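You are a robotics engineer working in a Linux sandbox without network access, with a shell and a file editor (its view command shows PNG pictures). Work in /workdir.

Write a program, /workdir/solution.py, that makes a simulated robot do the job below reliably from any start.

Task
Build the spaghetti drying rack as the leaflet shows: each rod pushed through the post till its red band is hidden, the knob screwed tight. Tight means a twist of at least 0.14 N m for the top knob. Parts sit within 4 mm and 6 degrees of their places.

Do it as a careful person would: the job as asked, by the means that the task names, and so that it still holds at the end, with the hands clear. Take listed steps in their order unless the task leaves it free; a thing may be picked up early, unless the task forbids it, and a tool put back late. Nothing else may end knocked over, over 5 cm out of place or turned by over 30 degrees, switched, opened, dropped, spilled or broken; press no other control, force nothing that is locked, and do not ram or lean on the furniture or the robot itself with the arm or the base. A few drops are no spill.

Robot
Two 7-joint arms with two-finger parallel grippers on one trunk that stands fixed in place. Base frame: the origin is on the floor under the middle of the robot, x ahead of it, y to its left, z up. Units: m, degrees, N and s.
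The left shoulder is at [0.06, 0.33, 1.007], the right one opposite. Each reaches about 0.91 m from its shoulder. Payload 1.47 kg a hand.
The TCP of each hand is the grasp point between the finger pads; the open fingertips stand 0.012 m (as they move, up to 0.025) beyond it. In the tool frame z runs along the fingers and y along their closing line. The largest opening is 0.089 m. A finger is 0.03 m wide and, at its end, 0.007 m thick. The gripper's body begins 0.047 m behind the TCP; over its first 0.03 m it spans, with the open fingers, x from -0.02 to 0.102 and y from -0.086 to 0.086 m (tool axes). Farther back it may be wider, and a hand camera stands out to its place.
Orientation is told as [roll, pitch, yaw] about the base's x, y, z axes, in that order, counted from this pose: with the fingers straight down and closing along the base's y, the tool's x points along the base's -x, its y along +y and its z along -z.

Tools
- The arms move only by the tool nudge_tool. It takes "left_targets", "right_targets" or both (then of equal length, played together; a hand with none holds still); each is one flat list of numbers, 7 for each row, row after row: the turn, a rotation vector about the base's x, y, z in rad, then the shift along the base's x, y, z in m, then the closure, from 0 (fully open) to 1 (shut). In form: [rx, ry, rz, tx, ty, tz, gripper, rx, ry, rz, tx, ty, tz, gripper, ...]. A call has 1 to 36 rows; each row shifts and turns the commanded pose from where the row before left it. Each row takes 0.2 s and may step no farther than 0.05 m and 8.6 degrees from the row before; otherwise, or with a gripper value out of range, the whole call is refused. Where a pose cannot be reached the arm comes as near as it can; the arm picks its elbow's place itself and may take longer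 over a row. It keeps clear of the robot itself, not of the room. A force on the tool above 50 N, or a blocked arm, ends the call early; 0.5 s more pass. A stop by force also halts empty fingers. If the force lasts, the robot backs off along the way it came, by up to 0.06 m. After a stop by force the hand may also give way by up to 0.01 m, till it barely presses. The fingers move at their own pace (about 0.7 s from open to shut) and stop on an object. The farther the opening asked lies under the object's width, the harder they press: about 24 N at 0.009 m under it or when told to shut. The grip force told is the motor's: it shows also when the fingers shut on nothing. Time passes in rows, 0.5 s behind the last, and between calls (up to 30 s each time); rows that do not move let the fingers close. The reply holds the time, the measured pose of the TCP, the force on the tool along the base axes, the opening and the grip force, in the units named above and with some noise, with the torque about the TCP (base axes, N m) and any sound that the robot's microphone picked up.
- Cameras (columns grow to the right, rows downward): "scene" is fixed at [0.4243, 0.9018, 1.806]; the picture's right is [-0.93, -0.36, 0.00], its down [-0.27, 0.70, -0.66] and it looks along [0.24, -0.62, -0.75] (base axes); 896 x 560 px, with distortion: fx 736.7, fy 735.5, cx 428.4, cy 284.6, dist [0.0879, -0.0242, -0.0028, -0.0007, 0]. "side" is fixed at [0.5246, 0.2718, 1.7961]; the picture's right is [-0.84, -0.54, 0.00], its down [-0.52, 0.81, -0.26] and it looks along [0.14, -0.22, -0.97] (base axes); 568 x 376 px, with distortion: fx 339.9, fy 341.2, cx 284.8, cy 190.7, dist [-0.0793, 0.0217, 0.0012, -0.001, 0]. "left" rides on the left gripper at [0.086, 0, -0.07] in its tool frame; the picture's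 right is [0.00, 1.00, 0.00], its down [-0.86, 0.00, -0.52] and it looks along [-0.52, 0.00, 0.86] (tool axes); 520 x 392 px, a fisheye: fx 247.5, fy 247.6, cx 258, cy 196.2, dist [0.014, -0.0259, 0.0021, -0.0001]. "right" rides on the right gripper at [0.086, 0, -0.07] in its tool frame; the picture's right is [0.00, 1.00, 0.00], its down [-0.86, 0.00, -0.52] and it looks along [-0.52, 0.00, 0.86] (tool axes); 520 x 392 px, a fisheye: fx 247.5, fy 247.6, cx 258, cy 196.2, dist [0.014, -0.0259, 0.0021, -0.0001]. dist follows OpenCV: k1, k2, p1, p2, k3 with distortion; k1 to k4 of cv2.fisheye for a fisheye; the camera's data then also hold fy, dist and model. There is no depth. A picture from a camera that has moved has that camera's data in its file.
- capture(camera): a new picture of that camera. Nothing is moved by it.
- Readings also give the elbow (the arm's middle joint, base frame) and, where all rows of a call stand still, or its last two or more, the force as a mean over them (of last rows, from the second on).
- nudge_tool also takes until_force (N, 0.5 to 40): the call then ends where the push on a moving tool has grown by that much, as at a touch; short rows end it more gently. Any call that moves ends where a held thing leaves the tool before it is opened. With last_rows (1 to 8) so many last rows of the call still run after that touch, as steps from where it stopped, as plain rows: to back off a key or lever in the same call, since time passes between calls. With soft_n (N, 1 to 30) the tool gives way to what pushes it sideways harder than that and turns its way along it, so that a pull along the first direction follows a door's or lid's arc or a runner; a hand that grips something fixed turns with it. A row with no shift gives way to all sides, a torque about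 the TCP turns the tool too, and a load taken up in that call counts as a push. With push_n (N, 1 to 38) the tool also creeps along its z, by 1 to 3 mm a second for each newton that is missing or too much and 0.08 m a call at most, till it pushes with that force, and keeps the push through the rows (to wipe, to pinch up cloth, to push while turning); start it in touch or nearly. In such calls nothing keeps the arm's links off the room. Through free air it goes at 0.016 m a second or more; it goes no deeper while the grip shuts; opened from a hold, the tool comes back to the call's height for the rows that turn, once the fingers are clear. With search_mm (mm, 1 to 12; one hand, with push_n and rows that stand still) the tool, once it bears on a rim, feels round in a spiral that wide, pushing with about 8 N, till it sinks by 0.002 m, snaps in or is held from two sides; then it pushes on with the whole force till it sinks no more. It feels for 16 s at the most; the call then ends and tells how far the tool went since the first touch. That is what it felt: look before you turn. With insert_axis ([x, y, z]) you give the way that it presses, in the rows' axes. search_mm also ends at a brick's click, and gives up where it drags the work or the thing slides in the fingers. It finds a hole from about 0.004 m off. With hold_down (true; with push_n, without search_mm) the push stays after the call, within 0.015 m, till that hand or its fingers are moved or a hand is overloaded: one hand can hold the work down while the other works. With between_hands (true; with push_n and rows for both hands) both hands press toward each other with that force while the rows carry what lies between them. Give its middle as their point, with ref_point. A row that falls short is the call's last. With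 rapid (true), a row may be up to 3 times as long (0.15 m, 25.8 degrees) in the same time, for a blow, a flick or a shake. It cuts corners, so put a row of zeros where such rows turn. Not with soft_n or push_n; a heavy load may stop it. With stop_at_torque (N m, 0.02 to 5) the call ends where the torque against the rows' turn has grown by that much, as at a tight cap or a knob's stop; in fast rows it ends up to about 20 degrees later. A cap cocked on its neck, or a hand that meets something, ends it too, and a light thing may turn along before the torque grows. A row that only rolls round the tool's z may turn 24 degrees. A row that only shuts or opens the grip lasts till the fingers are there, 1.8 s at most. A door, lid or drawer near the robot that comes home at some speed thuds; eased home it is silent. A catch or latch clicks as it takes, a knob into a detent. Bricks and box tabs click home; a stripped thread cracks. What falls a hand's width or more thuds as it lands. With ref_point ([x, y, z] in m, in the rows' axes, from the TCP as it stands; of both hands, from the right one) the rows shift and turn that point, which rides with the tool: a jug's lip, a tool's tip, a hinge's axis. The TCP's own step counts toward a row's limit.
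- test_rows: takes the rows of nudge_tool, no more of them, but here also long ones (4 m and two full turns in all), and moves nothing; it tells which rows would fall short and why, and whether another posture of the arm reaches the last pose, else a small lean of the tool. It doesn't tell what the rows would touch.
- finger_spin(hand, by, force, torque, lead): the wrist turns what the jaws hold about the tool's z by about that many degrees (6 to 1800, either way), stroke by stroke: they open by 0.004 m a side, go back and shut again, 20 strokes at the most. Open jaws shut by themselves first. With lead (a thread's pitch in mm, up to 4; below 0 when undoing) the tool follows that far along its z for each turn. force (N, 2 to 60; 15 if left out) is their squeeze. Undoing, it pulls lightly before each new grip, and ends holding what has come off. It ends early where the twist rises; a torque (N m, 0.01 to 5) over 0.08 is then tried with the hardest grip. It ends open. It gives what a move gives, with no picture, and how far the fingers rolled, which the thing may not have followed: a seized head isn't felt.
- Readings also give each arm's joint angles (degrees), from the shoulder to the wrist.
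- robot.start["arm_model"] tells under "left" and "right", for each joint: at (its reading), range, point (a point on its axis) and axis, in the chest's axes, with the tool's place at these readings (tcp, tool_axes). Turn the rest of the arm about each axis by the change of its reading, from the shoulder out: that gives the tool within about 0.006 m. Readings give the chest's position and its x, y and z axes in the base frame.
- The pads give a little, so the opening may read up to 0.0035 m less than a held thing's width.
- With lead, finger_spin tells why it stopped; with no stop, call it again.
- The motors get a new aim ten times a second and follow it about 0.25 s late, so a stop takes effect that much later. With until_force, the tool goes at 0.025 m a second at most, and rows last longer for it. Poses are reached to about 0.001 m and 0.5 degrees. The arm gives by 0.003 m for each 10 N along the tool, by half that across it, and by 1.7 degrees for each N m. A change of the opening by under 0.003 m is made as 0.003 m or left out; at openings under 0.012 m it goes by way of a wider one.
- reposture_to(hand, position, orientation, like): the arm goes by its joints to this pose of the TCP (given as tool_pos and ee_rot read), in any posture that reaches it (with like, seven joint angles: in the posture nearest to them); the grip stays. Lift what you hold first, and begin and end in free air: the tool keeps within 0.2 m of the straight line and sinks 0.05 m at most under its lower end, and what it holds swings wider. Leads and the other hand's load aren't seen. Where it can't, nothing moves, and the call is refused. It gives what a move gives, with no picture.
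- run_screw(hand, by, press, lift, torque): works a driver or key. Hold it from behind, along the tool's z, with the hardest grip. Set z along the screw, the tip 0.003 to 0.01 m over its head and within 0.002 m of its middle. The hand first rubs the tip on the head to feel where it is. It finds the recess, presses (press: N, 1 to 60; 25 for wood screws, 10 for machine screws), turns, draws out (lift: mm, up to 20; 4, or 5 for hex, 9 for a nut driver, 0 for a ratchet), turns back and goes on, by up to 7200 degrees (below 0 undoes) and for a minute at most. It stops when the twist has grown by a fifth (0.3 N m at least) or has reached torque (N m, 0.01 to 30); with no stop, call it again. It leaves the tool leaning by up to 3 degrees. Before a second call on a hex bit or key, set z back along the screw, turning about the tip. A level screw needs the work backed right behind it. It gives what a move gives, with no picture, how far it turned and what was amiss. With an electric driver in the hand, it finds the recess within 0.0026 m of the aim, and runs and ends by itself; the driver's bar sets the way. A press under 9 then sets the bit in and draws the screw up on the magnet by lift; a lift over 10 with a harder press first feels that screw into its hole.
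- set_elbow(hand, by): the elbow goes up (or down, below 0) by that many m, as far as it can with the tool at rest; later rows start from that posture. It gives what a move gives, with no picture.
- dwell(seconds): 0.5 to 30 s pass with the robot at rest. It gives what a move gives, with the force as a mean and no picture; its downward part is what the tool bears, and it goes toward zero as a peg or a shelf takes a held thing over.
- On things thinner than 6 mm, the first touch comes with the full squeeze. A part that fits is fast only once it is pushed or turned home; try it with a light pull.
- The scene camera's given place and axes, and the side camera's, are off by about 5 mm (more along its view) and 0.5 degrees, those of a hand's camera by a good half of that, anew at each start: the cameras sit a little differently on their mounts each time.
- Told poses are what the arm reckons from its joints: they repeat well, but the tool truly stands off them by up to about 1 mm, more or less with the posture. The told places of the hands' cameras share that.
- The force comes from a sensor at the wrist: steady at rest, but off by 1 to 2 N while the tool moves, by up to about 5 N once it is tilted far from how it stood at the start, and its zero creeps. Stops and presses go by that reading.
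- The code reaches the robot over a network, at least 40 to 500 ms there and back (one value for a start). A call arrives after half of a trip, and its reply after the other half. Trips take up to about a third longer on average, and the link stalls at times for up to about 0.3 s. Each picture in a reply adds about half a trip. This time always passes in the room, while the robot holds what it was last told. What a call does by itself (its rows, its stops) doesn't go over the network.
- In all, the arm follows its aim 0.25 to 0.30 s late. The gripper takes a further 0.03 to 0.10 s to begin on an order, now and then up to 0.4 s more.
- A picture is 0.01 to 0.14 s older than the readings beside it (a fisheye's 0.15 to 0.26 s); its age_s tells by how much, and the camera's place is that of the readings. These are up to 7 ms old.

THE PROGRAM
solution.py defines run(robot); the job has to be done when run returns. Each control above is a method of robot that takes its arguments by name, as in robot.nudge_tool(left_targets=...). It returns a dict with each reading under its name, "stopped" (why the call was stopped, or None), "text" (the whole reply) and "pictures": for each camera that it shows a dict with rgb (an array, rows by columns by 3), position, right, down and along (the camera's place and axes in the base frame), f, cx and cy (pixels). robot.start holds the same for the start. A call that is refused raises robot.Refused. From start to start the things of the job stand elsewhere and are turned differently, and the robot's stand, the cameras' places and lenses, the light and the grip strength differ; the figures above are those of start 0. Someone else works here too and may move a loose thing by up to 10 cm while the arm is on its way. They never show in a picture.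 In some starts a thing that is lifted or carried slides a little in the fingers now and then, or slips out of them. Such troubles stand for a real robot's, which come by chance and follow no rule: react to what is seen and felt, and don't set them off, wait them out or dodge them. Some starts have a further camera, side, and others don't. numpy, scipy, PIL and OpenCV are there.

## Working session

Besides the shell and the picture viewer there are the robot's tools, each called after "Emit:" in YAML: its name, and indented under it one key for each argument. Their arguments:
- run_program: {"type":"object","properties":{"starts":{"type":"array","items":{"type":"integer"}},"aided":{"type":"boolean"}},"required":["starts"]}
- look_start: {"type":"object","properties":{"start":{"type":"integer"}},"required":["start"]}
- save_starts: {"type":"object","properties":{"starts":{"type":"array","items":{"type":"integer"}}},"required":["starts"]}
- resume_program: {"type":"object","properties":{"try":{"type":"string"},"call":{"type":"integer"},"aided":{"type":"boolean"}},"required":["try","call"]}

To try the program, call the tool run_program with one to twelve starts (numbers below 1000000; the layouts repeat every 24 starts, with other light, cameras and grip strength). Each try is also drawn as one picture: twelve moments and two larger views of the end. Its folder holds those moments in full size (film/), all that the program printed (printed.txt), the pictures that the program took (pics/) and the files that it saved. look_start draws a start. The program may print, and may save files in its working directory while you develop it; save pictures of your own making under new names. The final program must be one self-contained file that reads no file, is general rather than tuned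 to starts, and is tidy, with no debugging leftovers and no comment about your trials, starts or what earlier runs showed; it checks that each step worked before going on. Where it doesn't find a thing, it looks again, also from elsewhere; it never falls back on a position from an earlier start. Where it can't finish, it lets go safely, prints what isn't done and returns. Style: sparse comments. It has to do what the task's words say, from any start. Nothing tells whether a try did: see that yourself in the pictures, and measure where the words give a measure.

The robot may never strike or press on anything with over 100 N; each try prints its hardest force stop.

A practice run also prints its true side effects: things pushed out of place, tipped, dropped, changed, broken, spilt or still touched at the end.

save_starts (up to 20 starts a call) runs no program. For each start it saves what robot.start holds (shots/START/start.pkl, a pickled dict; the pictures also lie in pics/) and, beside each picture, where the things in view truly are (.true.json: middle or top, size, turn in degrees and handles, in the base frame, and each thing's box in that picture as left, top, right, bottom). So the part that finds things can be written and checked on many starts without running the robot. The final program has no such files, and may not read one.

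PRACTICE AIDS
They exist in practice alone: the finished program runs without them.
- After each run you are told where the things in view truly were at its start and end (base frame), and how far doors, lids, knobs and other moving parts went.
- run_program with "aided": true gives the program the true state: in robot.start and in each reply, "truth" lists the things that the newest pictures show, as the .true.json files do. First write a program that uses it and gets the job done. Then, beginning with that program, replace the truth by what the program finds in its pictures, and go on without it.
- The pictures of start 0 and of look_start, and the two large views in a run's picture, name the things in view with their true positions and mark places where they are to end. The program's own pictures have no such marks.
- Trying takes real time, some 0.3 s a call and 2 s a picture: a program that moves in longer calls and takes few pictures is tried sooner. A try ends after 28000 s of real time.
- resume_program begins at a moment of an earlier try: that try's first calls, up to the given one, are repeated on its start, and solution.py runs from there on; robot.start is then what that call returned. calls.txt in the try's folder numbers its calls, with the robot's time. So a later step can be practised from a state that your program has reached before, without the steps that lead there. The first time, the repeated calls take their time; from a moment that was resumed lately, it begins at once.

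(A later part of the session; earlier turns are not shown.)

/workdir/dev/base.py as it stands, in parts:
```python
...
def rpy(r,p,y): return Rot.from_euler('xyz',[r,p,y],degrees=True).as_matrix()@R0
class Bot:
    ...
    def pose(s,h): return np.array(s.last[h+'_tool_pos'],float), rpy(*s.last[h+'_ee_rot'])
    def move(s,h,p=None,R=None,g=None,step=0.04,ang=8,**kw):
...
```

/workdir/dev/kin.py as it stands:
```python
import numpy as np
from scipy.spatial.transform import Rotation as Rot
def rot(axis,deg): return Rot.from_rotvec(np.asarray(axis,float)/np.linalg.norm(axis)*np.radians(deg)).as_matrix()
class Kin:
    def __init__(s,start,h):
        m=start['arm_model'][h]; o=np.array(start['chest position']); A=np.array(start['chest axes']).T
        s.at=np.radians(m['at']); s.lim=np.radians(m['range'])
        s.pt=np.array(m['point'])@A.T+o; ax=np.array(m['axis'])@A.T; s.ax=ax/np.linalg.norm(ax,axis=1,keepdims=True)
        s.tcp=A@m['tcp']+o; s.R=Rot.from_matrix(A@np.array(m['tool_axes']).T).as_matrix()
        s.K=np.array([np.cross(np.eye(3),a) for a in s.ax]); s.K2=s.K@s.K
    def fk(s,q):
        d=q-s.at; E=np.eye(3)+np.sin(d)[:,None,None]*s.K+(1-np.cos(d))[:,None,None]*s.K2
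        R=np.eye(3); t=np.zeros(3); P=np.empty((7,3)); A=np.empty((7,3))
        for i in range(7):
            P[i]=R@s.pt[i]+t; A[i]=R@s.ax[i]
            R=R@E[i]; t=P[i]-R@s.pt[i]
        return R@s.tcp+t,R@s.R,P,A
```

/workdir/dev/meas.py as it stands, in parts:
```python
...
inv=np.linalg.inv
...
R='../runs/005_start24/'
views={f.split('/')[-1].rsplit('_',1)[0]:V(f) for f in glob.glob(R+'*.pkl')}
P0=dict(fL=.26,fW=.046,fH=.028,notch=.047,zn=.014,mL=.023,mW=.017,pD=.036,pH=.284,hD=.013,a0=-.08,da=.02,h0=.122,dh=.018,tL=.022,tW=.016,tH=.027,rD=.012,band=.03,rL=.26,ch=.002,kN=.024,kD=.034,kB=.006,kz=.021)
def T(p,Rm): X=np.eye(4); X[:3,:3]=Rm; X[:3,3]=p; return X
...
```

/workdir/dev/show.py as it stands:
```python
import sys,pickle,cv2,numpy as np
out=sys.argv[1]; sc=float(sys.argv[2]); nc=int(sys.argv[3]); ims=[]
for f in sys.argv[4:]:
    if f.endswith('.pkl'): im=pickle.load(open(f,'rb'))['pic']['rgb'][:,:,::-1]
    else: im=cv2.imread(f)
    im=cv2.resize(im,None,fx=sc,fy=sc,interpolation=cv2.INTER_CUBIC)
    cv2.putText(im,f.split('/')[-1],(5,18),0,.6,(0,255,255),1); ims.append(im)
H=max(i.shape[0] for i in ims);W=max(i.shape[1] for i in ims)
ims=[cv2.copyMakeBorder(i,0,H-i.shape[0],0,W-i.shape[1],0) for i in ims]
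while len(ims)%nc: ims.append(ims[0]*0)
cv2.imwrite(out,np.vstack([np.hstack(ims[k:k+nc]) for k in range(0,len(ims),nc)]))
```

View /workdir/dev/v/a.png

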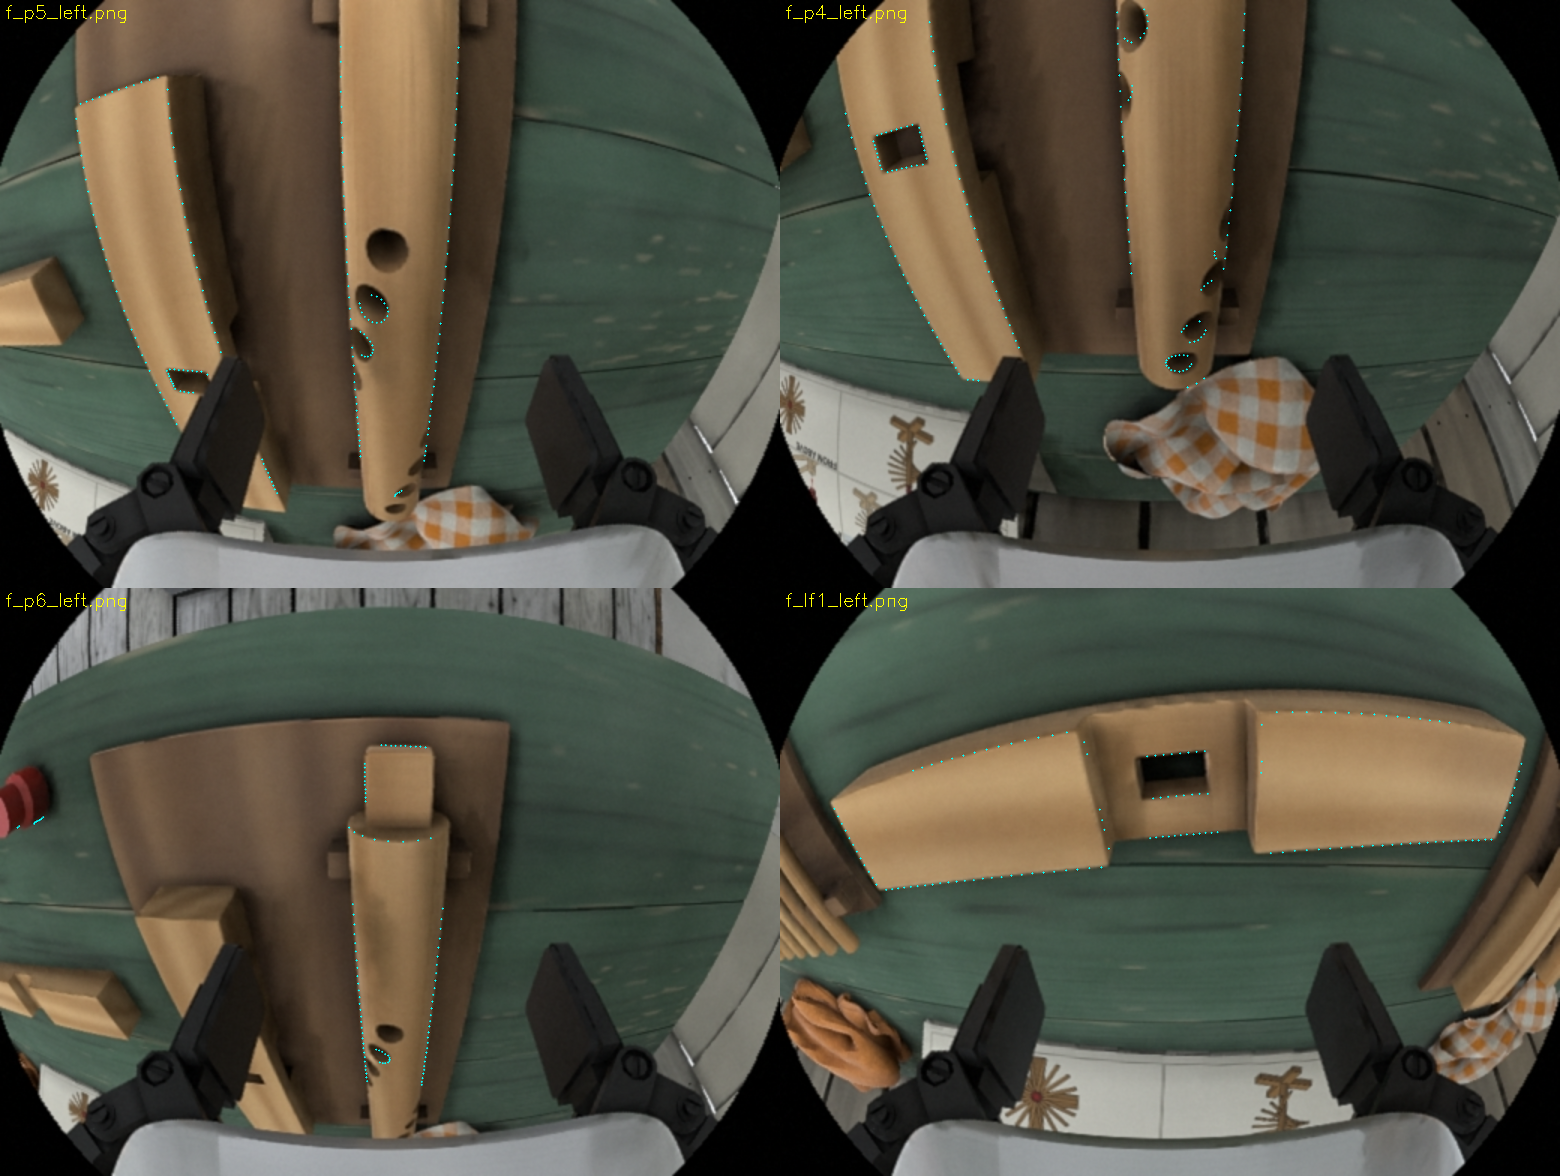

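```bash
cd /workdir/dev; sed -i 's/h0=.122,dh=.018/h0=.101,dh=.0205/; s/pH=.284/pH=.28/; s/kN=.024/kN=.026/; s/mW=.017/mW=.015/; s/tW=.016/tW=.014/' meas.py; sed -i "s/^ ('post',T(\[.701-.1615+.027,.421,.766\],lying),post,\(.*\),\[2,2,3,10,10,100\])/ ('post',T([.701-.1615+.027,.421,.766],lying),post,\1,[2,2,3,10,10,20])/" meas.py; python3 meas.py | tail -22 | head -16;  python3 show.py v/a.png 0.7 2 v/f_p5_left.png v/f_p4_left.png v/f_p8_left.png v/f_uf1_left.png
```

```text
2 3286 0.26024171381359174
2 3287 0.26072242800442985
2 3284 0.25434655253931193
mount [-3.399  1.738  1.565  1.034  2.452  1.415  0.685  1.434 -2.268 -3.454 -1.809 -0.018]
{'fL': 259.53, 'fW': 45.51, 'fH': 29.18, 'notch': 46.52, 'zn': 14.99, 'mL': 22.85, 'mW': 14.84, 'pD': 36.32, 'pH': 281.46, 'hD': 13.31, 'a0': -77.65, 'da': 19.85, 'h0': 106.46, 'dh': 19.67, 'tL': 21.82, 'tW': 15.31, 'tH': 26.21, 'rD': 12.48, 'band': 29.82, 'rL': 260.12, 'ch': 1.64, 'kN': 26.03, 'kD': 33.34, 'kB': 6.22, 'kz': 21.0}
lf [714.136  93.816 739.978] [-0.017 -0.06   0.051]
uf [732.428 323.996 748.071] [0.001 0.03  0.198]
post [566.141 420.317 766.04 ] [-0.435  0.05   1.135]
knob [542.358 212.724 778.285] [ 0.004 -0.001 -0.   ]
rod [ 671.528 -119.739  765.937] [-0.005 -0.133 -0.   ]
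rod [ 677.932 -148.21   765.94 ] [ 0.002 -0.276  0.   ]
rod [ 684.288 -176.65   765.972] [-0.002 -0.298 -0.   ]
rod [ 690.641 -205.036  765.969] [ 0.004 -0.336  0.   ]
rod [ 697.307 -234.748  766.023] [ 0.007 -0.36   0.   ]
rod [ 703.522 -261.922  766.113] [ 0.023 -0.342  0.   ]
lf lf0_left.pkl 152 0.2; lf lf1_left.pkl 142 0.38; lf lf2_left.pkl 157 0.24; lf lf3_left.pkl 108 0.82; lf lf4_left.pkl 107 0.2; lf uf0_left.pkl 107 0.14; uf uf1_left.pkl 106 0.18; uf uf2_left.pkl 112 0.24; uf p4_left.pkl 92 0.31; uf p5_left.pkl 96 0.11; post p4_left.pkl 97 0.35; post p5_left.pkl 116 0.33; post p6_left.pkl 113 0.21; post p7_left.pkl 125 0.2; post p8_left.pkl 91 0.36; post uf1_left.pkl 105 0.79; post uf2_left.pkl 84 0.29; knob k0_left.pkl 59 0.32; knob k1_left.pkl 66 0.27; knob p6_left.pkl 10 0.18; [[  -0.281 -856.283 -516.505   85.724]
```

View /workdir/dev/v/a.png

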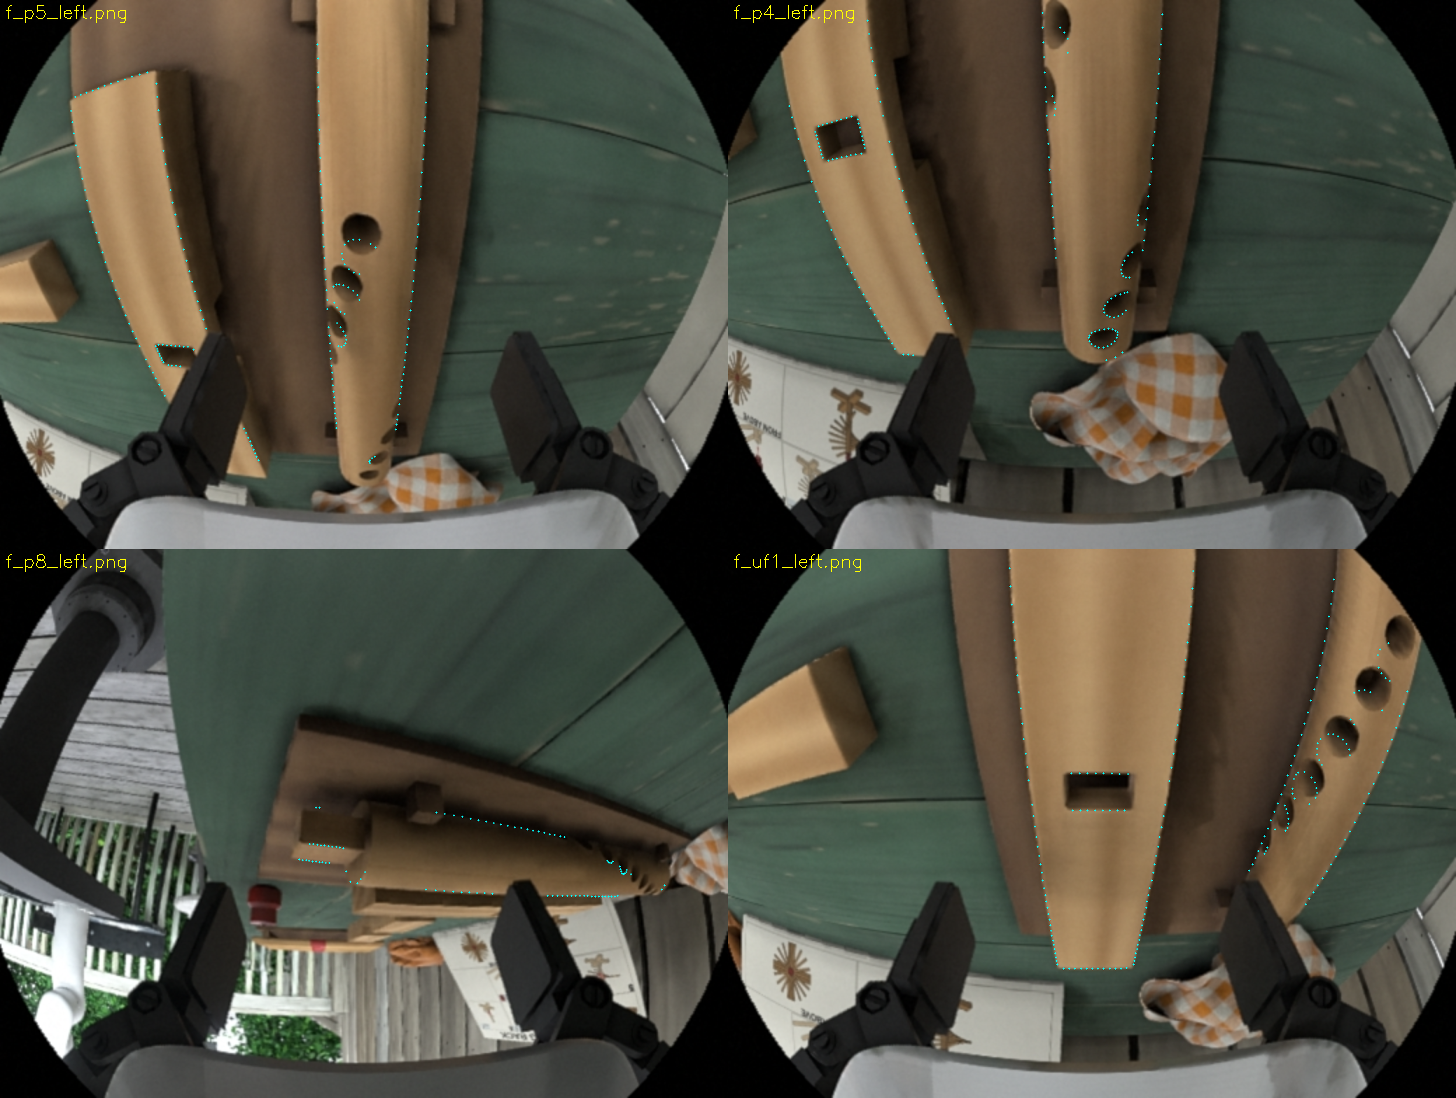

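```bash
cd /workdir/dev; sed -i 's/h0=.101,dh=.0205/h0=.096,dh=.021/; s/pH=.28,/pH=.279,/' meas.py; python3 meas.py | tail -19 | head -5;  python3 meas.py | grep -o "post [a-z0-9_.]* [0-9]* [0-9.]*;" | tr '\n' ' '; sed -i 's/h0=.096,dh=.021/h0=.091,dh=.0217/' meas.py; python3 meas.py | tail -19 | head -5;
```

```text
mount [-3.282  1.549  1.769  0.475  1.746  1.301  0.685  1.434 -2.268 -3.454 -1.809 -0.018]
{'fL': 259.46, 'fW': 45.48, 'fH': 29.03, 'notch': 46.5, 'zn': 14.88, 'mL': 22.83, 'mW': 14.82, 'pD': 36.29, 'pH': 280.78, 'hD': 14.04, 'a0': -79.2, 'da': 19.98, 'h0': 97.64, 'dh': 20.85, 'tL': 21.79, 'tW': 15.28, 'tH': 26.14, 'rD': 12.48, 'band': 29.82, 'rL': 260.12, 'ch': 1.64, 'kN': 26.0, 'kD': 33.35, 'kB': 6.21, 'kz': 21.0}
lf [714.134  93.842 739.964] [-0.017 -0.072  0.049]
uf [732.4   324.04  748.079] [-0.001  0.03   0.167]
post [566.034 420.325 765.977] [-0.455  0.045  0.891]
post p4_left.pkl 101 0.24; post p5_left.pkl 129 0.29; post p6_left.pkl 125 0.17; post p7_left.pkl 125 0.18; post p8_left.pkl 94 0.46; post uf1_left.pkl 130 0.51; post uf2_left.pkl 108 0.52; mount [-3.286  1.549  1.758  0.469  1.756  1.309  0.685  1.434 -2.268 -3.454 -1.809 -0.018]
{'fL': 259.47, 'fW': 45.48, 'fH': 29.04, 'notch': 46.51, 'zn': 14.88, 'mL': 22.83, 'mW': 14.83, 'pD': 36.29, 'pH': 280.71, 'hD': 14.04, 'a0': -79.21, 'da': 19.98, 'h0': 97.54, 'dh': 20.86, 'tL': 21.8, 'tW': 15.29, 'tH': 26.2, 'rD': 12.48, 'band': 29.82, 'rL': 260.12, 'ch': 1.64, 'kN': 26.02, 'kD': 33.31, 'kB': 6.22, 'kz': 21.0}
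lf [714.132  93.84  739.963] [-0.016 -0.071  0.048]
uf [732.398 324.034 748.08 ] [-0.     0.03   0.168]
post [566.102 420.32  765.971] [-0.459  0.045  0.89 ]
```

```bash
cd /workdir
cat dev/base.py dev/kin.py > solution.py; cat >> solution.py <<'E'
def ik(k,p,R,q):
    q=q.copy()
    for i in range(200):
        pp,RR,P,A=k.fk(q); e=np.r_[p-pp,.3*Rot.from_matrix(R@RR.T).as_rotvec()]
        J=np.vstack([np.cross(A,pp-P).T,.3*A.T]); Ji=J.T@np.linalg.inv(J@J.T+1e-4*np.eye(6))
        g=-q*np.array([0,0,.2,0,.02,0,0]); d=Ji@e+(np.eye(7)-Ji@J)@g
        q+=d*min(1,.2/abs(d).max())
    return q
def run(robot):
    import time
    b=Bot(robot)
    def show(o,h,t=''): print(t,o['time_s'],o[h+'_tool_pos'],o[h+'_ee_rot'],o[h+'_contact_force'],o[h+'_wrist_torque'],o[h+'_width'],o[h+'_gripper_force'],o[h+'_joint angles'],o['stopped'])
    for h,y in (('left',.35),('right',-.35)):
        k=Kin(robot.start,h); p=np.array([.5,y,1.0]); q=ik(k,p,rpy(0,30,180),np.radians([0,10,0,90,0,50,0])); print(np.degrees(q))
        try:
            o=robot.reposture_to(hand=h,position=list(p),orientation=[0,30,180],like=list(np.degrees(q))); b.last=o; show(o,h,'repost'); print(o['text'][-400:])
        except robot.Refused as e: print('refused',e)
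    h='left'
    N=lambda rows,**kw: robot.nudge_tool(left_targets=[float(x) for r in rows for x in r],**kw)
    show(robot.dwell(seconds=.5),h,'dwell')
    show(N([[0,0,0,.02,-.04,-.02,0]]*5),h,'fast')
    for i in range(3): show(robot.dwell(seconds=.5),h,'dwell')
    for i in range(4):
        show(N([[0,0,0,.0003,0,0,0]]),h,'small x')
    for i in range(4):
        show(N([[0,0,0,0,0,-.0003,0]]),h,'small z')
    for i in range(4):
        show(N([[0,0,0,0,-.0003,0,0]]),h,'small y')
    for i in range(3):
        show(N([[0,0,.002,0,0,0,0]]),h,'small yaw')
    o=robot.capture(camera='left'); show(o,h,'cap'); c=o['pictures']['left']; R=rpy(*o['left_ee_rot']); print(R.T@(c['position']-o['left_tool_pos']),R.T@c['along'])
    b.last=o
    b.move(h,[.6,.1,.80],rpy(0,0,180),1); show(b.last,h,'above')
    show(robot.dwell(seconds=.5),h,'dwell')
    o=N([[0,0,0,0,0,-.005,1]]*12,until_force=3); show(o,h,'touch'); print(o['text'])
    show(robot.dwell(seconds=.5),h,'dwell')
    for i in range(4): show(N([[0,0,0,0,0,-.001,1]]+[[0,0,0,0,0,0,1]]*2),h,'press')
    for i in range(6): show(N([[0,0,0,0,0,.001,1]]+[[0,0,0,0,0,0,1]]*2),h,'back')
    o=N([[0,0,0,0,0,0,1]]*12,push_n=15); show(o,h,'push'); print(o['text'])
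    show(robot.dwell(seconds=.5),h,'dwell')
    show(N([[0,0,0,0,0,.01,1]]+[[0,0,0,0,0,0,1]]*2),h,'up10')
    show(N([[0,0,0,0,0,.04,1]]*3),h,'up')
    print(robot.test_rows(left_targets=[0,0,0,.3,0,0.1,1]))
    print(robot.test_rows(left_targets=[0,0,0,.03,0,0.1,1])['text'])
    for g in (.9,.8,.7,.6,.5,.4,.2,0): show(N([[0,0,0,0,0,0,g]]),h,f'g{g}')
E
```

```text
(no output)
```

Emit:
run_program:
  starts: [24]

```text
start 24: the program crashed; ended at 31 s after 23 calls; force stops 0; side effects: none; picture: runs/006_start24/film.png
truly, at the start (base frame, m): lower foot middle [0.714, 0.094, 0.754], turned -84.0 degrees; upper foot middle [0.732, 0.325, 0.762], turned 0.0 degrees; rack post middle [0.701, 0.421, 0.766], turned -90.0 degrees; drying rod middle [0.671, -0.12, 0.766], turned 13.0 degrees; drying rod middle [0.677, -0.148, 0.766], turned 13.0 degrees; drying rod middle [0.684, -0.176, 0.766], turned 13.0 degrees; drying rod middle [0.69, -0.205, 0.766], turned 13.0 degrees; drying rod middle [0.697, -0.234, 0.766], turned 13.0 degrees; drying rod middle [0.703, -0.261, 0.766], turned 13.0 degrees; drying rod middle [0.71, -0.289, 0.766], turned 13.0 degrees; drying rod middle [0.716, -0.319, 0.766], turned 13.0 degrees; drying rod middle [0.723, -0.346, 0.766], turned 13.0 degrees; top knob middle [0.542, 0.214, 0.758], turned 117.0 degrees; tumbler middle [0.416, -0.764, 0.674], turned 180.0 degrees
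truly, at the end (base frame, m): lower foot middle [0.714, 0.094, 0.754], turned -84.0 degrees; upper foot middle [0.732, 0.325, 0.762], turned 0.0 degrees; rack post middle [0.701, 0.421, 0.766], turned -90.0 degrees; drying rod middle [0.671, -0.12, 0.766], turned 13.0 degrees; drying rod middle [0.677, -0.148, 0.766], turned 13.0 degrees; drying rod middle [0.684, -0.176, 0.766], turned 13.0 degrees; drying rod middle [0.69, -0.205, 0.766], turned 13.0 degrees; drying rod middle [0.697, -0.234, 0.766], turned 13.0 degrees; drying rod middle [0.703, -0.261, 0.766], turned 13.0 degrees; drying rod middle [0.71, -0.289, 0.766], turned 13.0 degrees; drying rod middle [0.716, -0.319, 0.766], turned 13.0 degrees; drying rod middle [0.723, -0.346, 0.766], turned 13.0 degrees; top knob middle [0.542, 0.214, 0.758], turned 117.0 degrees; post board middle [0.7, 0.37, 0.751], turned -90.0 degrees; rod board middle [0.697, -0.233, 0.753], turned -77.0 degrees; rack leaflet middle [1.041, 0.08, 0.873], turned -95.0 degrees
 20.6 [0.6017, 0.1498, 0.8994] [0.1, 30.0, 179.9] [0.2, 0.3, 0.2] [-0.04, 0.04, -0.02] 0.0888 0.0 [-4.9, 11.5, 23.5, 125.8, -42.4, 19.2, 54.3] None
small z 21.6 [0.6017, 0.1498, 0.8994] [0.1, 30.0, 179.9] [0.3, 0.2, 0.2] [-0.03, 0.03, -0.02] 0.0888 0.1 [-4.9, 11.5, 23.5, 125.8, -42.4, 19.2, 54.3] None
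small z 22.6 [0.6017, 0.1498, 0.8995] [0.1, 30.0, 179.9] [0.0, 0.2, 0.1] [-0.02, 0.0, -0.01] 0.0888 0.0 [-4.9, 11.5, 23.5, 125.8, -42.4, 19.2, 54.3] None
small z 23.5 [0.6015, 0.1499, 0.8985] [0.1, 30.0, 179.9] [0.3, 0.4, 0.0] [-0.06, 0.03, -0.03] 0.0888 0.0 [-4.8, 11.6, 23.4, 125.8, -42.7, 19.2, 54.6] None
small y 24.5 [0.6015, 0.1498, 0.8984] [0.1, 30.0, 179.9] [0.1, 0.1, -0.2] [-0.02, -0.01, -0.01] 0.0888 0.0 [-4.8, 11.6, 23.4, 125.8, -42.6, 19.2, 54.5] None
small y 25.4 [0.601, 0.1488, 0.8985] [0.1, 30.0, 179.9] [0.3, 0.1, 0.0] [0.0, 0.03, -0.01] 0.0888 0.1 [-4.7, 11.5, 23.4, 125.8, -42.7, 19.2, 54.7] None
small y 26.4 [0.601, 0.1489, 0.8986] [0.1, 30.0, 179.9] [0.2, 0.4, 0.2] [-0.04, 0.05, -0.03] 0.0888 0.1 [-4.7, 11.5, 23.4, 125.8, -42.7, 19.2, 54.7] None
small y 27.4 [0.601, 0.1489, 0.8985] [0.1, 30.0, 179.9] [0.1, 0.2, -0.1] [-0.02, 0.01, -0.02] 0.0888 0.1 [-4.7, 11.5, 23.4, 125.8, -42.7, 19.2, 54.7] None
small yaw 28.3 [0.601, 0.1489, 0.8985] [0.1, 30.0, 179.9] [0.2, 0.5, 0.1] [-0.06, 0.04, -0.04] 0.0888 0.1 [-4.7, 11.5, 23.4, 125.8, -42.7, 19.2, 54.7] None
small yaw 29.3 [0.6011, 0.1489, 0.8986] [0.1, 30.0, -179.6] [0.5, 0.2, 0.1] [-0.03, 0.07, -0.01] 0.0888 0.0 [-4.4, 11.6, 23.2, 125.7, -43.0, 19.5, 55.5] None
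small yaw 30.2 [0.601, 0.1489, 0.8985] [0.1, 30.0, -179.6] [0.3, 0.2, 0.1] [-0.03, 0.06, -0.02] 0.0888 0.0 [-4.4, 11.6, 23.2, 125.7, -43.0, 19.5, 55.5] None
Traceback (most recent call last):
  File "solution.py", line 81, in run
    o=robot.capture(camera='left'); show(o,h,'cap'); c=o['pictures']['left']; R=rpy(*o['left_ee_rot']); print(R.T@(c['position']-o['left_tool_pos']),R.T@c['along'])
                                    ~~~~^^^^^^^^^^^
  File "solution.py", line 62, in show
    def show(o,h,t=''): print(t,o['time_s'],o[h+'_tool_pos'],o[h+'_ee_rot'],o[h+'_contact_force'],o[h+'_wrist_torque'],o[h+'_width'],o[h+'_gripper_force'],o[h+'_joint angles'],o['stopped'])
                                ~^^^^^^^^^^
KeyError: 'time_s'
```

```bash
cd /workdir; head -c 3800 runs/006_start24/printed.txt; python3 - <<'E'
s=open('/workdir/solution.py').read()
a=s.index("    for i in range(4):\n        show(N([[0,0,0,.0003"); b=s.index("    b.move(h,[.6,.1,.80]")
s=s[:a]+'''    for d in (.0003,.0005,.0002,.0004):
        show(N([[0,0,0,d,0,.003,0],[0,0,0,0,0,-.003,0],[0]*7]),h,'detour x')
    for d in (.0003,.0005,.0002,.0004):
        show(N([[0,0,0,0,d,.0015,0],[0,0,0,0,0,-.0015,0],[0]*7]),h,'detour y')
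    for i in range(5): show(N([[0,0,0,.001,0,0,0]]*3),h,'3x1mm')
    for i in range(5): show(N([[0,0,0,0,.0005,0,0]]*7),h,'7x.5mm')
    o=robot.dwell(seconds=.5); c=robot.capture(camera='left'); print(c.keys(),c['text']); c=c['pictures']['left']; R=rpy(*o['left_ee_rot']); print(R.T@(c['position']-o['left_tool_pos']),R.T@c['along'])
    b.last=o
'''+s[b:]
open('/workdir/solution.py','w').write(s)
E
```

```text
[ -2.69953892 -25.63330748  -0.26467201 148.00869044   2.93081249
  27.68429703  -5.1849812 ]
repost 3.8 [0.4994, 0.3502, 0.9998] [0.1, 30.0, -180.0] [0.2, 0.4, 0.2] [-0.06, 0.05, -0.03] 0.0888 0.0 [-3.4, -25.7, 0.4, 148.1, 3.8, 27.7, -5.9] None
ight_tool_pos: [0.3425, -0.6137, 1.0236]
right_ee_rot: [0.0, 0.0, 0.0]
right_contact_force: [-0.2, 0.0, 0.1]
right_wrist_torque: [0.0, -0.03, 0.01]
right_width: 0.0888
right_gripper_force: 0.0
right_joint angles: [-16.2, -16.8, -25.6, 123.0, -7.5, 72.4, 141.5]
right_elbow: [0.0161, -0.3411, 1.3009]
chest position: [0.0, 0.0001, 1.007]
chest axes: [[1.0, 0.0, 0.0], [0.0, 1.0, 0.0], [0.0, 0.0, 1.0]]
[ -2.65518647 -25.57854405  -0.2640545  147.97682723   2.92854216
  27.66830658  -5.17034254]
repost 7.6 [0.5001, -0.3498, 0.9999] [0.0, 29.9, -179.8] [0.4, -1.0, -0.5] [0.13, 0.01, 0.07] 0.0888 0.1 [-2.8, -25.6, -0.1, 147.9, 3.1, 27.8, -5.4] None
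ight_tool_pos: [0.5001, -0.3498, 0.9999]
right_ee_rot: [0.0, 29.9, -179.8]
right_contact_force: [0.4, -1.0, -0.5]
right_wrist_torque: [0.13, 0.01, 0.07]
right_width: 0.0888
right_gripper_force: 0.1
right_joint angles: [-2.8, -25.6, -0.1, 147.9, 3.1, 27.8, -5.4]
right_elbow: [-0.019, -0.326, 1.2941]
chest position: [0.0, 0.0001, 1.007]
chest axes: [[1.0, 0.0, 0.0], [0.0, 1.0, 0.0], [0.0, 0.0, 1.0]]
dwell 8.8 [0.4996, 0.35, 0.9999] [0.1, 30.0, 179.9] [0.4, 0.4, 0.0] [-0.05, 0.06, -0.03] 0.0888 0.1 [-3.3, -25.7, 0.4, 148.1, 3.8, 27.7, -6.0] None
fast 11.4 [0.6002, 0.151, 0.9005] [0.1, 30.0, 179.9] [0.1, 0.0, -0.1] [-0.01, 0.0, 0.0] 0.0888 0.0 [-5.1, 11.0, 23.6, 126.2, -41.9, 19.1, 53.9] None
dwell 12.6 [0.6002, 0.151, 0.9005] [0.1, 30.0, 179.9] [-0.1, 0.2, 0.1] [-0.01, 0.0, -0.01] 0.0888 0.1 [-5.1, 11.0, 23.6, 126.2, -42.0, 19.2, 53.9] None
dwell 13.8 [0.6002, 0.151, 0.9005] [0.1, 30.0, 179.9] [0.1, 0.2, 0.2] [-0.02, 0.03, -0.02] 0.0888 0.0 [-5.1, 11.0, 23.6, 126.2, -42.0, 19.2, 53.9] None
dwell 15.0 [0.6002, 0.151, 0.9005] [0.1, 30.0, 179.9] [0.2, 0.0, 0.1] [0.0, 0.04, 0.0] 0.0888 0.1 [-5.1, 11.0, 23.6, 126.2, -42.0, 19.2, 53.9] None
small x 16.8 [0.6001, 0.1496, 0.9004] [0.1, 30.0, 179.9] [0.2, 0.5, 0.3] [-0.06, 0.04, -0.03] 0.0888 0.1 [-4.9, 11.1, 23.6, 126.0, -42.1, 19.3, 54.2] None
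small x 17.7 [0.6002, 0.1497, 0.9004] [0.1, 30.0, 179.9] [0.1, 0.2, 0.0] [-0.03, 0.01, -0.02] 0.0888 0.0 [-4.9, 11.1, 23.6, 126.0, -42.1, 19.3, 54.1] None
small x 18.7 [0.6002, 0.1497, 0.9004] [0.1, 30.0, 179.9] [0.4, 0.3, 0.0] [-0.03, 0.06, -0.03] 0.0888 0.0 [-4.9, 11.1, 23.6, 126.0, -42.1, 19.3, 54.1] None
small x 19.7 [0.6017, 0.15, 0.9005] [0.1, 30.0, 179.9] [0.0, 0.0, 0.2] [0.0, 0.01, 0.0] 0.0888 0.0 [-4.9, 11.4, 23.6, 125.8, -42.1, 19.4, 54.0] None
small z 20.6 [0.6017, 0.1498, 0.8994] [0.1, 30.0, 179.9] [0.2, 0.3, 0.2] [-0.04, 0.04, -0.02] 0.0888 0.0 [-4.9, 11.5, 23.5, 125.8, -42.4, 19.2, 54.3] None
small z 21.6 [0.6017, 0.1498, 0.8994] [0.1, 30.0, 179.9] [0.3, 0.2, 0.2] [-0.03, 0.03, -0.02] 0.0888 0.1 [-4.9, 11.5, 23.5, 125.8, -42.4, 19.2, 54.3] None
small z 22.6 [0.6017, 0.1498, 0.8995] [0.1, 30.0, 179.9] [0.0, 0.2, 0.1] [-0.02, 0.0, -0.01] 0.0888 0.0 [-4.9, 11.5, 23.5, 125.8, -42.4, 19.2, 54.3] None
small z 23.5 [0.6015, 0.1499, 0.8985] [0.1, 30.0, 179.9] [0.3, 0.4, 0.0] [-0.06, 0.03, -0.03] 0.0888 0.0 [-4.8, 11.6, 23.4, 125.8, -42.7, 19.2, 54.6] None
small y 24.5 [0.6015, 0.1498, 0.8984] [0.1, 30.0, 179.9] [0.1, 0.1, -0.2] [-0.02, -0.01, -0.01] 0.0888 0.0 [-4.8, 11.6, 23.4, 125.8, -42.6, 19.2, 54.5] None
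small y 25.4 [0.601, 0.1488, 0.8985] [0.1, 30.0, 179.9] [0.3, 0.1, 0.0] [0.0, 0.03, -0.01] 0.0888 0.1 [-4.7, 11.5, 23.4, 125.8, -42.7, 19.2, 54.7] None
small y 26.4 [0.601, 0.1489, 0.8986] [0.1, 30.0, 179.9] [0.2, 0.4, 0.2] [-0.04, 0.05, -0.03] 0.0888 0.1 [-4.7, 11.5, 23.4, 125.8, -42.7, 19.2, 54.7] None
small y 27.4 [0.601, 0.1489, 0.8985] [0.1, 30.0, 179.9] [0.
```

Emit:
run_program:
  starts: [24]

```text
start 24: the program ran to its end; ended at 83 s after 55 calls; force stops 0; side effects: none; picture: runs/007_start24/film.png
truly, at the start (base frame, m): lower foot middle [0.714, 0.094, 0.754], turned -84.0 degrees; upper foot middle [0.732, 0.325, 0.762], turned 0.0 degrees; rack post middle [0.701, 0.421, 0.766], turned -90.0 degrees; drying rod middle [0.671, -0.12, 0.766], turned 13.0 degrees; drying rod middle [0.677, -0.148, 0.766], turned 13.0 degrees; drying rod middle [0.684, -0.176, 0.766], turned 13.0 degrees; drying rod middle [0.69, -0.205, 0.766], turned 13.0 degrees; drying rod middle [0.697, -0.234, 0.766], turned 13.0 degrees; drying rod middle [0.703, -0.261, 0.766], turned 13.0 degrees; drying rod middle [0.71, -0.289, 0.766], turned 13.0 degrees; drying rod middle [0.716, -0.319, 0.766], turned 13.0 degrees; drying rod middle [0.723, -0.346, 0.766], turned 13.0 degrees; top knob middle [0.542, 0.214, 0.758], turned 117.0 degrees; tumbler middle [0.416, -0.764, 0.674], turned 180.0 degrees
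truly, at the end (base frame, m): lower foot middle [0.714, 0.094, 0.754], turned -84.0 degrees; upper foot middle [0.732, 0.325, 0.762], turned 0.0 degrees; rack post middle [0.701, 0.421, 0.766], turned -90.0 degrees; drying rod middle [0.671, -0.12, 0.766], turned 13.0 degrees; drying rod middle [0.677, -0.148, 0.766], turned 13.0 degrees; drying rod middle [0.684, -0.176, 0.766], turned 13.0 degrees; drying rod middle [0.69, -0.205, 0.766], turned 13.0 degrees; drying rod middle [0.697, -0.234, 0.766], turned 13.0 degrees; drying rod middle [0.703, -0.261, 0.766], turned 13.0 degrees; drying rod middle [0.71, -0.289, 0.766], turned 13.0 degrees; drying rod middle [0.716, -0.319, 0.766], turned 13.0 degrees; drying rod middle [0.723, -0.346, 0.766], turned 13.0 degrees; top knob middle [0.542, 0.214, 0.758], turned 117.0 degrees; post board middle [0.7, 0.37, 0.751], turned -90.0 degrees; rod board middle [0.697, -0.233, 0.753], turned -77.0 degrees; rack leaflet middle [1.041, 0.08, 0.873], turned -95.0 degrees
 -0.3502, 1.0005]
right_ee_rot: [0.1, 30.1, -179.7]
right_contact_force: [0.2, -0.9, -0.5]
right_mean force: [0.25, -0.92, -0.55]
right_wrist_torque: [0.12, 0.0, 0.07]
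right_width: 0.0888
right_gripper_force: 0.1
right_joint angles: [-2.2, -25.7, -0.8, 148.1, 2.6, 27.5, -5.2]
right_elbow: [-0.02, -0.328, 1.294]
left joints allow a turn about the tool's z of: [230.0, -180.0]
chest position: [-0.0004, 0.0001, 1.007]
chest axes: [[1.0, 0.0, 0.0005], [0.0, 1.0, 0.0], [-0.0005, 0.0, 1.0]]
dwell 69.0 [0.5997, 0.1, 0.7646] [-0.1, 0.1, 179.9] [-7.5, 4.2, 15.2] [0.07, 0.26, -0.03] 0.0 21.3 [0.3, 41.1, 26.6, 98.4, -24.2, 46.3, 38.3] None
up10 70.4 [0.5995, 0.0999, 0.7671] [-0.1, 0.1, 179.9] [0.1, -0.1, -0.1] [0.0, 0.01, 0.0] 0.0 21.8 [0.3, 40.7, 26.7, 98.6, -24.0, 46.4, 38.2] None
up 72.5 [0.6003, 0.1005, 0.8864] [-0.1, 0.1, 179.9] [-0.2, -0.3, -0.1] [0.04, -0.04, 0.0] 0.0 22.4 [-1.8, 29.9, 30.4, 94.4, -17.0, 60.3, 33.7] None
{'stopped': None, 'text': 'left hand would fall short: row 1 (row 1: the arm is stretched; short by 0.184 m and 0.0 degrees; no clear posture reaches the last pose from here)', 'left hand would fall short': 'row 1 (row 1: the arm is stretched; short by 0.184 m and 0.0 degrees; no clear posture reaches the last pose from here)', 'pictures': {}}
every row is in reach
g0.9 74.9 [0.6001, 0.1004, 0.8864] [-0.1, 0.1, 179.9] [0.1, 0.2, 0.0] [-0.04, 0.02, 0.0] 0.0099 0.1 [-1.8, 29.9, 30.4, 94.4, -17.0, 60.3, 33.7] None
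g0.8 76.1 [0.6001, 0.1004, 0.8864] [-0.1, 0.1, 179.9] [-0.1, 0.0, -0.1] [-0.01, -0.02, 0.0] 0.0179 0.1 [-1.8, 29.9, 30.4, 94.4, -17.0, 60.3, 33.7] None
g0.7 77.2 [0.6001, 0.1004, 0.8864] [-0.1, 0.1, 179.9] [0.0, 0.0, -0.2] [0.0, 0.0, -0.01] 0.0269 0.0 [-1.8, 29.9, 30.4, 94.4, -17.0, 60.3, 33.7] None
g0.6 78.4 [0.6001, 0.1003, 0.8864] [-0.1, 0.1, 179.9] [0.1, 0.1, 0.0] [-0.02, 0.01, -0.01] 0.0361 0.0 [-1.8, 29.9, 30.4, 94.4, -17.0, 60.3, 33.7] None
g0.5 79.6 [0.6001, 0.1004, 0.8864] [-0.1, 0.1, 179.9] [-0.1, 0.0, 0.0] [-0.02, -0.01, -0.01] 0.0449 0.1 [-1.8, 29.9, 30.4, 94.4, -17.0, 60.3, 33.7] None
g0.4 80.7 [0.6001, 0.1004, 0.8864] [-0.1, 0.1, 179.9] [0.0, -0.1, 0.0] [0.01, 0.0, 0.0] 0.0529 0.0 [-1.8, 29.9, 30.4, 94.4, -17.0, 60.3, 33.7] None
g0.2 81.9 [0.6001, 0.1004, 0.8864] [-0.1, 0.1, 179.9] [-0.1, 0.0, -0.2] [-0.01, -0.02, 0.0] 0.0708 0.1 [-1.8, 29.9, 30.4, 94.4, -17.0, 60.3, 33.7] None
g0 83.0 [0.6001, 0.1004, 0.8864] [-0.1, 0.1, 179.9] [0.1, 0.1, -0.1] [-0.02, 0.02, 0.0] 0.0888 0.1 [-1.8, 29.9, 30.4, 94.4, -17.0, 60.3, 33.7] None
```

```bash
cd /workdir; tail -n +22 runs/007_start24/printed.txt | grep -v "^right_\|^chest\|elbow" | cut -c1-330 | head -48
```

```text
dwell 8.8 [0.5001, 0.3498, 1.0] [-0.1, 29.8, 179.8] [0.2, 0.0, 0.0] [0.0, 0.03, 0.0] 0.0888 0.1 [-3.1, -25.5, 0.2, 147.8, 3.2, 28.0, -5.5] None
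fast 10.8 [0.5995, 0.1495, 0.8995] [0.0, 29.9, -180.0] [0.2, 0.0, 0.0] [0.0, 0.04, 0.0] 0.0888 0.0 [-4.5, 11.1, 23.3, 126.1, -42.2, 19.4, 54.4] None
dwell 12.0 [0.6003, 0.15, 0.8996] [0.0, 29.9, -179.9] [0.2, 0.2, 0.1] [-0.03, 0.03, -0.01] 0.0888 0.0 [-4.5, 11.2, 23.2, 126.0, -42.2, 19.4, 54.5] None
dwell 13.2 [0.6003, 0.15, 0.8996] [0.0, 29.9, -179.9] [0.2, 0.2, 0.1] [-0.03, 0.04, -0.01] 0.0888 0.0 [-4.5, 11.2, 23.2, 126.0, -42.2, 19.4, 54.5] None
dwell 14.4 [0.6003, 0.15, 0.8996] [0.0, 29.9, -179.9] [0.3, 0.1, 0.0] [-0.02, 0.04, 0.0] 0.0888 0.0 [-4.5, 11.2, 23.2, 126.0, -42.2, 19.4, 54.5] None
detour x 15.8 [0.6003, 0.1497, 0.9003] [0.0, 29.9, -179.9] [0.2, 0.3, 0.0] [-0.04, 0.03, -0.02] 0.0888 0.0 [-4.5, 11.1, 23.2, 126.0, -42.0, 19.5, 54.3] None
detour x 17.1 [0.6006, 0.1505, 0.9004] [0.0, 29.9, -179.9] [0.3, 0.4, 0.0] [-0.05, 0.05, -0.03] 0.0888 0.1 [-4.6, 11.1, 23.2, 125.9, -41.9, 19.5, 54.1] None
detour x 18.5 [0.6005, 0.1503, 0.9001] [0.0, 29.9, -179.9] [0.1, 0.1, 0.2] [-0.02, 0.03, -0.01] 0.0888 0.0 [-4.5, 11.2, 23.1, 125.9, -42.0, 19.4, 54.2] None
detour x 19.9 [0.6015, 0.1497, 0.9003] [0.0, 29.9, -179.9] [0.1, 0.0, 0.0] [0.0, 0.01, -0.01] 0.0888 0.1 [-4.4, 11.3, 23.1, 125.7, -41.9, 19.6, 54.2] None
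detour y 21.2 [0.6014, 0.1498, 0.9003] [0.0, 29.9, -179.9] [0.1, 0.3, 0.0] [-0.03, 0.03, -0.02] 0.0888 0.0 [-4.4, 11.3, 23.1, 125.7, -41.9, 19.6, 54.2] None
detour y 22.6 [0.6014, 0.151, 0.9007] [0.0, 29.9, -179.9] [0.0, 0.2, 0.2] [-0.03, 0.02, -0.01] 0.0888 0.1 [-4.5, 11.2, 23.1, 125.9, -41.8, 19.4, 54.0] None
detour y 24.0 [0.6013, 0.151, 0.9007] [0.0, 29.9, -179.9] [0.0, 0.2, 0.1] [-0.02, 0.01, -0.02] 0.0888 0.0 [-4.5, 11.2, 23.1, 125.9, -41.8, 19.4, 53.9] None
detour y 25.3 [0.6013, 0.151, 0.9007] [0.0, 29.9, -179.9] [0.0, 0.2, 0.3] [-0.02, 0.03, -0.02] 0.0888 0.1 [-4.5, 11.2, 23.1, 125.9, -41.8, 19.4, 53.9] None
3x1mm 26.7 [0.6043, 0.1516, 0.9004] [0.0, 29.9, -179.9] [0.2, -0.1, 0.0] [0.01, 0.04, 0.01] 0.0888 0.0 [-4.5, 11.6, 23.0, 125.3, -41.8, 19.6, 53.7] None
3x1mm 28.0 [0.6076, 0.1516, 0.8994] [0.0, 29.9, -179.9] [0.2, 0.1, 0.3] [-0.01, 0.06, -0.01] 0.0888 0.0 [-4.4, 12.3, 22.8, 124.7, -42.0, 19.6, 53.7] None
3x1mm 29.4 [0.6102, 0.1518, 0.8995] [0.0, 29.9, -179.9] [0.2, 0.3, 0.0] [-0.05, 0.03, -0.03] 0.0888 0.0 [-4.4, 12.8, 22.8, 124.1, -42.0, 19.8, 53.6] None
3x1mm 30.8 [0.6127, 0.1514, 0.8999] [0.0, 29.9, -179.9] [-0.1, 0.2, 0.3] [-0.02, 0.03, -0.01] 0.0888 0.0 [-4.4, 13.2, 22.7, 123.5, -42.0, 20.0, 53.4] None
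3x1mm 32.1 [0.6163, 0.1522, 0.9001] [0.0, 29.9, -179.9] [0.0, 0.4, 0.3] [-0.06, 0.02, -0.02] 0.0888 0.1 [-4.4, 13.6, 22.7, 122.9, -41.9, 20.2, 53.1] None
7x.5mm 34.3 [0.6166, 0.1542, 0.9] [0.0, 29.9, -179.9] [0.2, 0.2, 0.1] [-0.02, 0.02, -0.02] 0.0888 0.0 [-4.6, 13.6, 22.6, 123.0, -41.7, 20.0, 52.7] None
7x.5mm 36.5 [0.6168, 0.1584, 0.8997] [0.0, 29.9, -179.9] [0.1, 0.0, 0.1] [0.0, 0.01, 0.0] 0.0888 0.1 [-5.1, 13.4, 22.6, 123.3, -41.5, 19.7, 52.1] None
7x.5mm 38.6 [0.6168, 0.1622, 0.8995] [0.0, 29.9, -179.9] [0.3, 0.2, 0.3] [-0.02, 0.06, -0.02] 0.0888 0.0 [-5.5, 13.2, 22.5, 123.7, -41.1, 19.3, 51.5] None
7x.5mm 40.8 [0.6164, 0.1649, 0.9003] [0.0, 29.9, -179.9] [0.3, 0.1, -0.1] [-0.01, 0.03, -0.01] 0.0888 0.0 [-5.9, 12.9, 22.6, 124.0, -40.7, 19.1, 50.9] None
7x.5mm 42.9 [0.6166, 0.1689, 0.9003] [0.0, 29.9, -179.9] [0.1, 0.3, 0.0] [-0.03, 0.03, -0.02] 0.0888 0.1 [-6.3, 12.7, 22.6, 124.3, -40.3, 18.8, 50.2] None
dict_keys(['stopped', 'text', 'taken', 'pictures']) taken
[ 0.08688944 -0.00012914 -0.06965845] [-0.51728833  0.00126195  0.85585522]
above 46.1 [0.5985, 0.0995, 0.7994] [0.0, 0.1, 180.0] [-0.1, 0.2, -0.4] [-0.03, 0.01, 0.01] 0.0 22.0 [-1.3, 37.4, 28.9, 98.6, -22.7, 49.8, 37.5] None
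dwell 47.3 [0.5993, 0.0998, 0.8002] [0.0, 0.3, 180.0] [0.0, -0.1, -0.1] [0.01, 0.02, -0.01] 0.0 21.5 [-1.3, 37.3, 28.9, 98.5, -22.7, 49.8, 37.5] None
touch 49.8 [0.5992, 0.0995, 0.7645] [0.0, 0.2, 180.0] [0.2, 0.0, 0.0] [0.02, 0.04, 0.0] 0.0 21.8 [0.2, 41.0, 26.9, 98.7, -24.4, 46.0, 38.5] stopped in row 9 (left hand): the force on the tool changed by as much as was asked; the commanded pose now lies on the row's line, as far along as the tool got
time_s: 49.8
left_tool_pos: [0.5992, 0.0995, 0.7645]
left_ee_rot: [0.0, 0.2, 180.0]
left_contact_force: [0.2, 0.0, 0.0]
left_wrist_torque: [0.02, 0.04, 0.0]
left_width: 0.0
left_gripper_force: 21.8
left_joint angles: [0.2, 41.0, 26.9, 98.7, -24.4, 46.0, 38.5]
left joints allow a turn about the tool's z of: [230.0, -180.0]
stopped in row 9 (left hand): the force on the tool changed by as much as was asked; the commanded pose now lies on the row's line, as far along as the tool got
dwell 51.0 [0.6, 0.1001, 0.7646] [0.0, 0.3, -180.0] [0.1, 0.0, -0.2] [0.01, 0.02, 0.0] 0.0 21.7 [0.1, 41.0, 26.8, 98.8, -24.4, 45.9, 38.5] None
press 52.4 [0.6, 0.0999, 0.7645] [0.0, 0.2, 180.0] [0.0, 0.3, 2.3] [-0.01, 0.1, 0.0] 0.0 21.6 [0.1, 41.0, 26.8, 98.7, -24.4, 46.0, 38.4] None
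press 53.8 [0.6, 0.0999, 0.7645] [0.0, 0.2, 180.0] [-1.2, 1.1, 4.3] [0.0, 0.12, -0.01] 0.0 21.6 [0.1, 41.1, 26.8, 98.6, -24.4, 46.1, 38.4] None
press 55.1 [0.6001, 0.0999, 0.7645] [0.0, 0.1, 180.0] [-2.1, 1.7, 6.1] [-0.01, 0.15, -0.02] 0.0 21.5 [0.1, 41.1, 26.8, 98.5, -24.4, 46.2, 38.4] None
press 56.5 [0.6001, 0.0999, 0.7645] [0.0, 0.1, 180.0] [-3.0, 2.0, 8.1] [0.04, 0.21, -0.02] 0.0 21.0 [0.1, 41.1, 26.8, 98.5, -24.3, 46.2, 38.3] None
back 57.8 [0.6001, 0.0999, 0.7645] [0.0, 0.1, 180.0] [-2.2, 1.6, 6.2] [0.01, 0.17, -0.03] 0.0 21.6 [0.1, 41.1, 26.8, 98.5, -24.3, 46.2, 38.3] None
back 59.2 [0.6001, 0.0999, 0.7645] [0.0, 0.1, 180.0] [-1.3, 1.1, 4.4] [-0.01, 0.12, 0.0] 0.0 21.9 [0.1, 41.1, 26.8, 98.6, -24.3, 46.1, 38.4] None
back 60.6 [0.6, 0.0999, 0.7645] [0.0, 0.2, 180.0] [-0.4, 0.7, 2.6] [-0.02, 0.08, 0.0] 0.0 22.1 [0.1, 41.0, 26.8, 98.6, -24.4, 46.0, 38.4] None
back 61.9 [0.6, 0.0999, 0.7646] [0.0, 0.2, -180.0] [0.5, 0.2, 0.2] [-0.05, 0.04, 0.01] 0.0 21.5 [0.1, 41.0, 26.8, 98.7, -24.4, 45.9, 38.4] None
back 63.3 [0.5998, 0.1, 0.7657] [0.0, 0.3, -180.0] [0.2, -0.2, -0.1] [0.01, 0.03, 0.0] 0.0 21.8 [0.1, 40.8, 26.8, 98.8, -24.3, 46.0, 38.4] None
```

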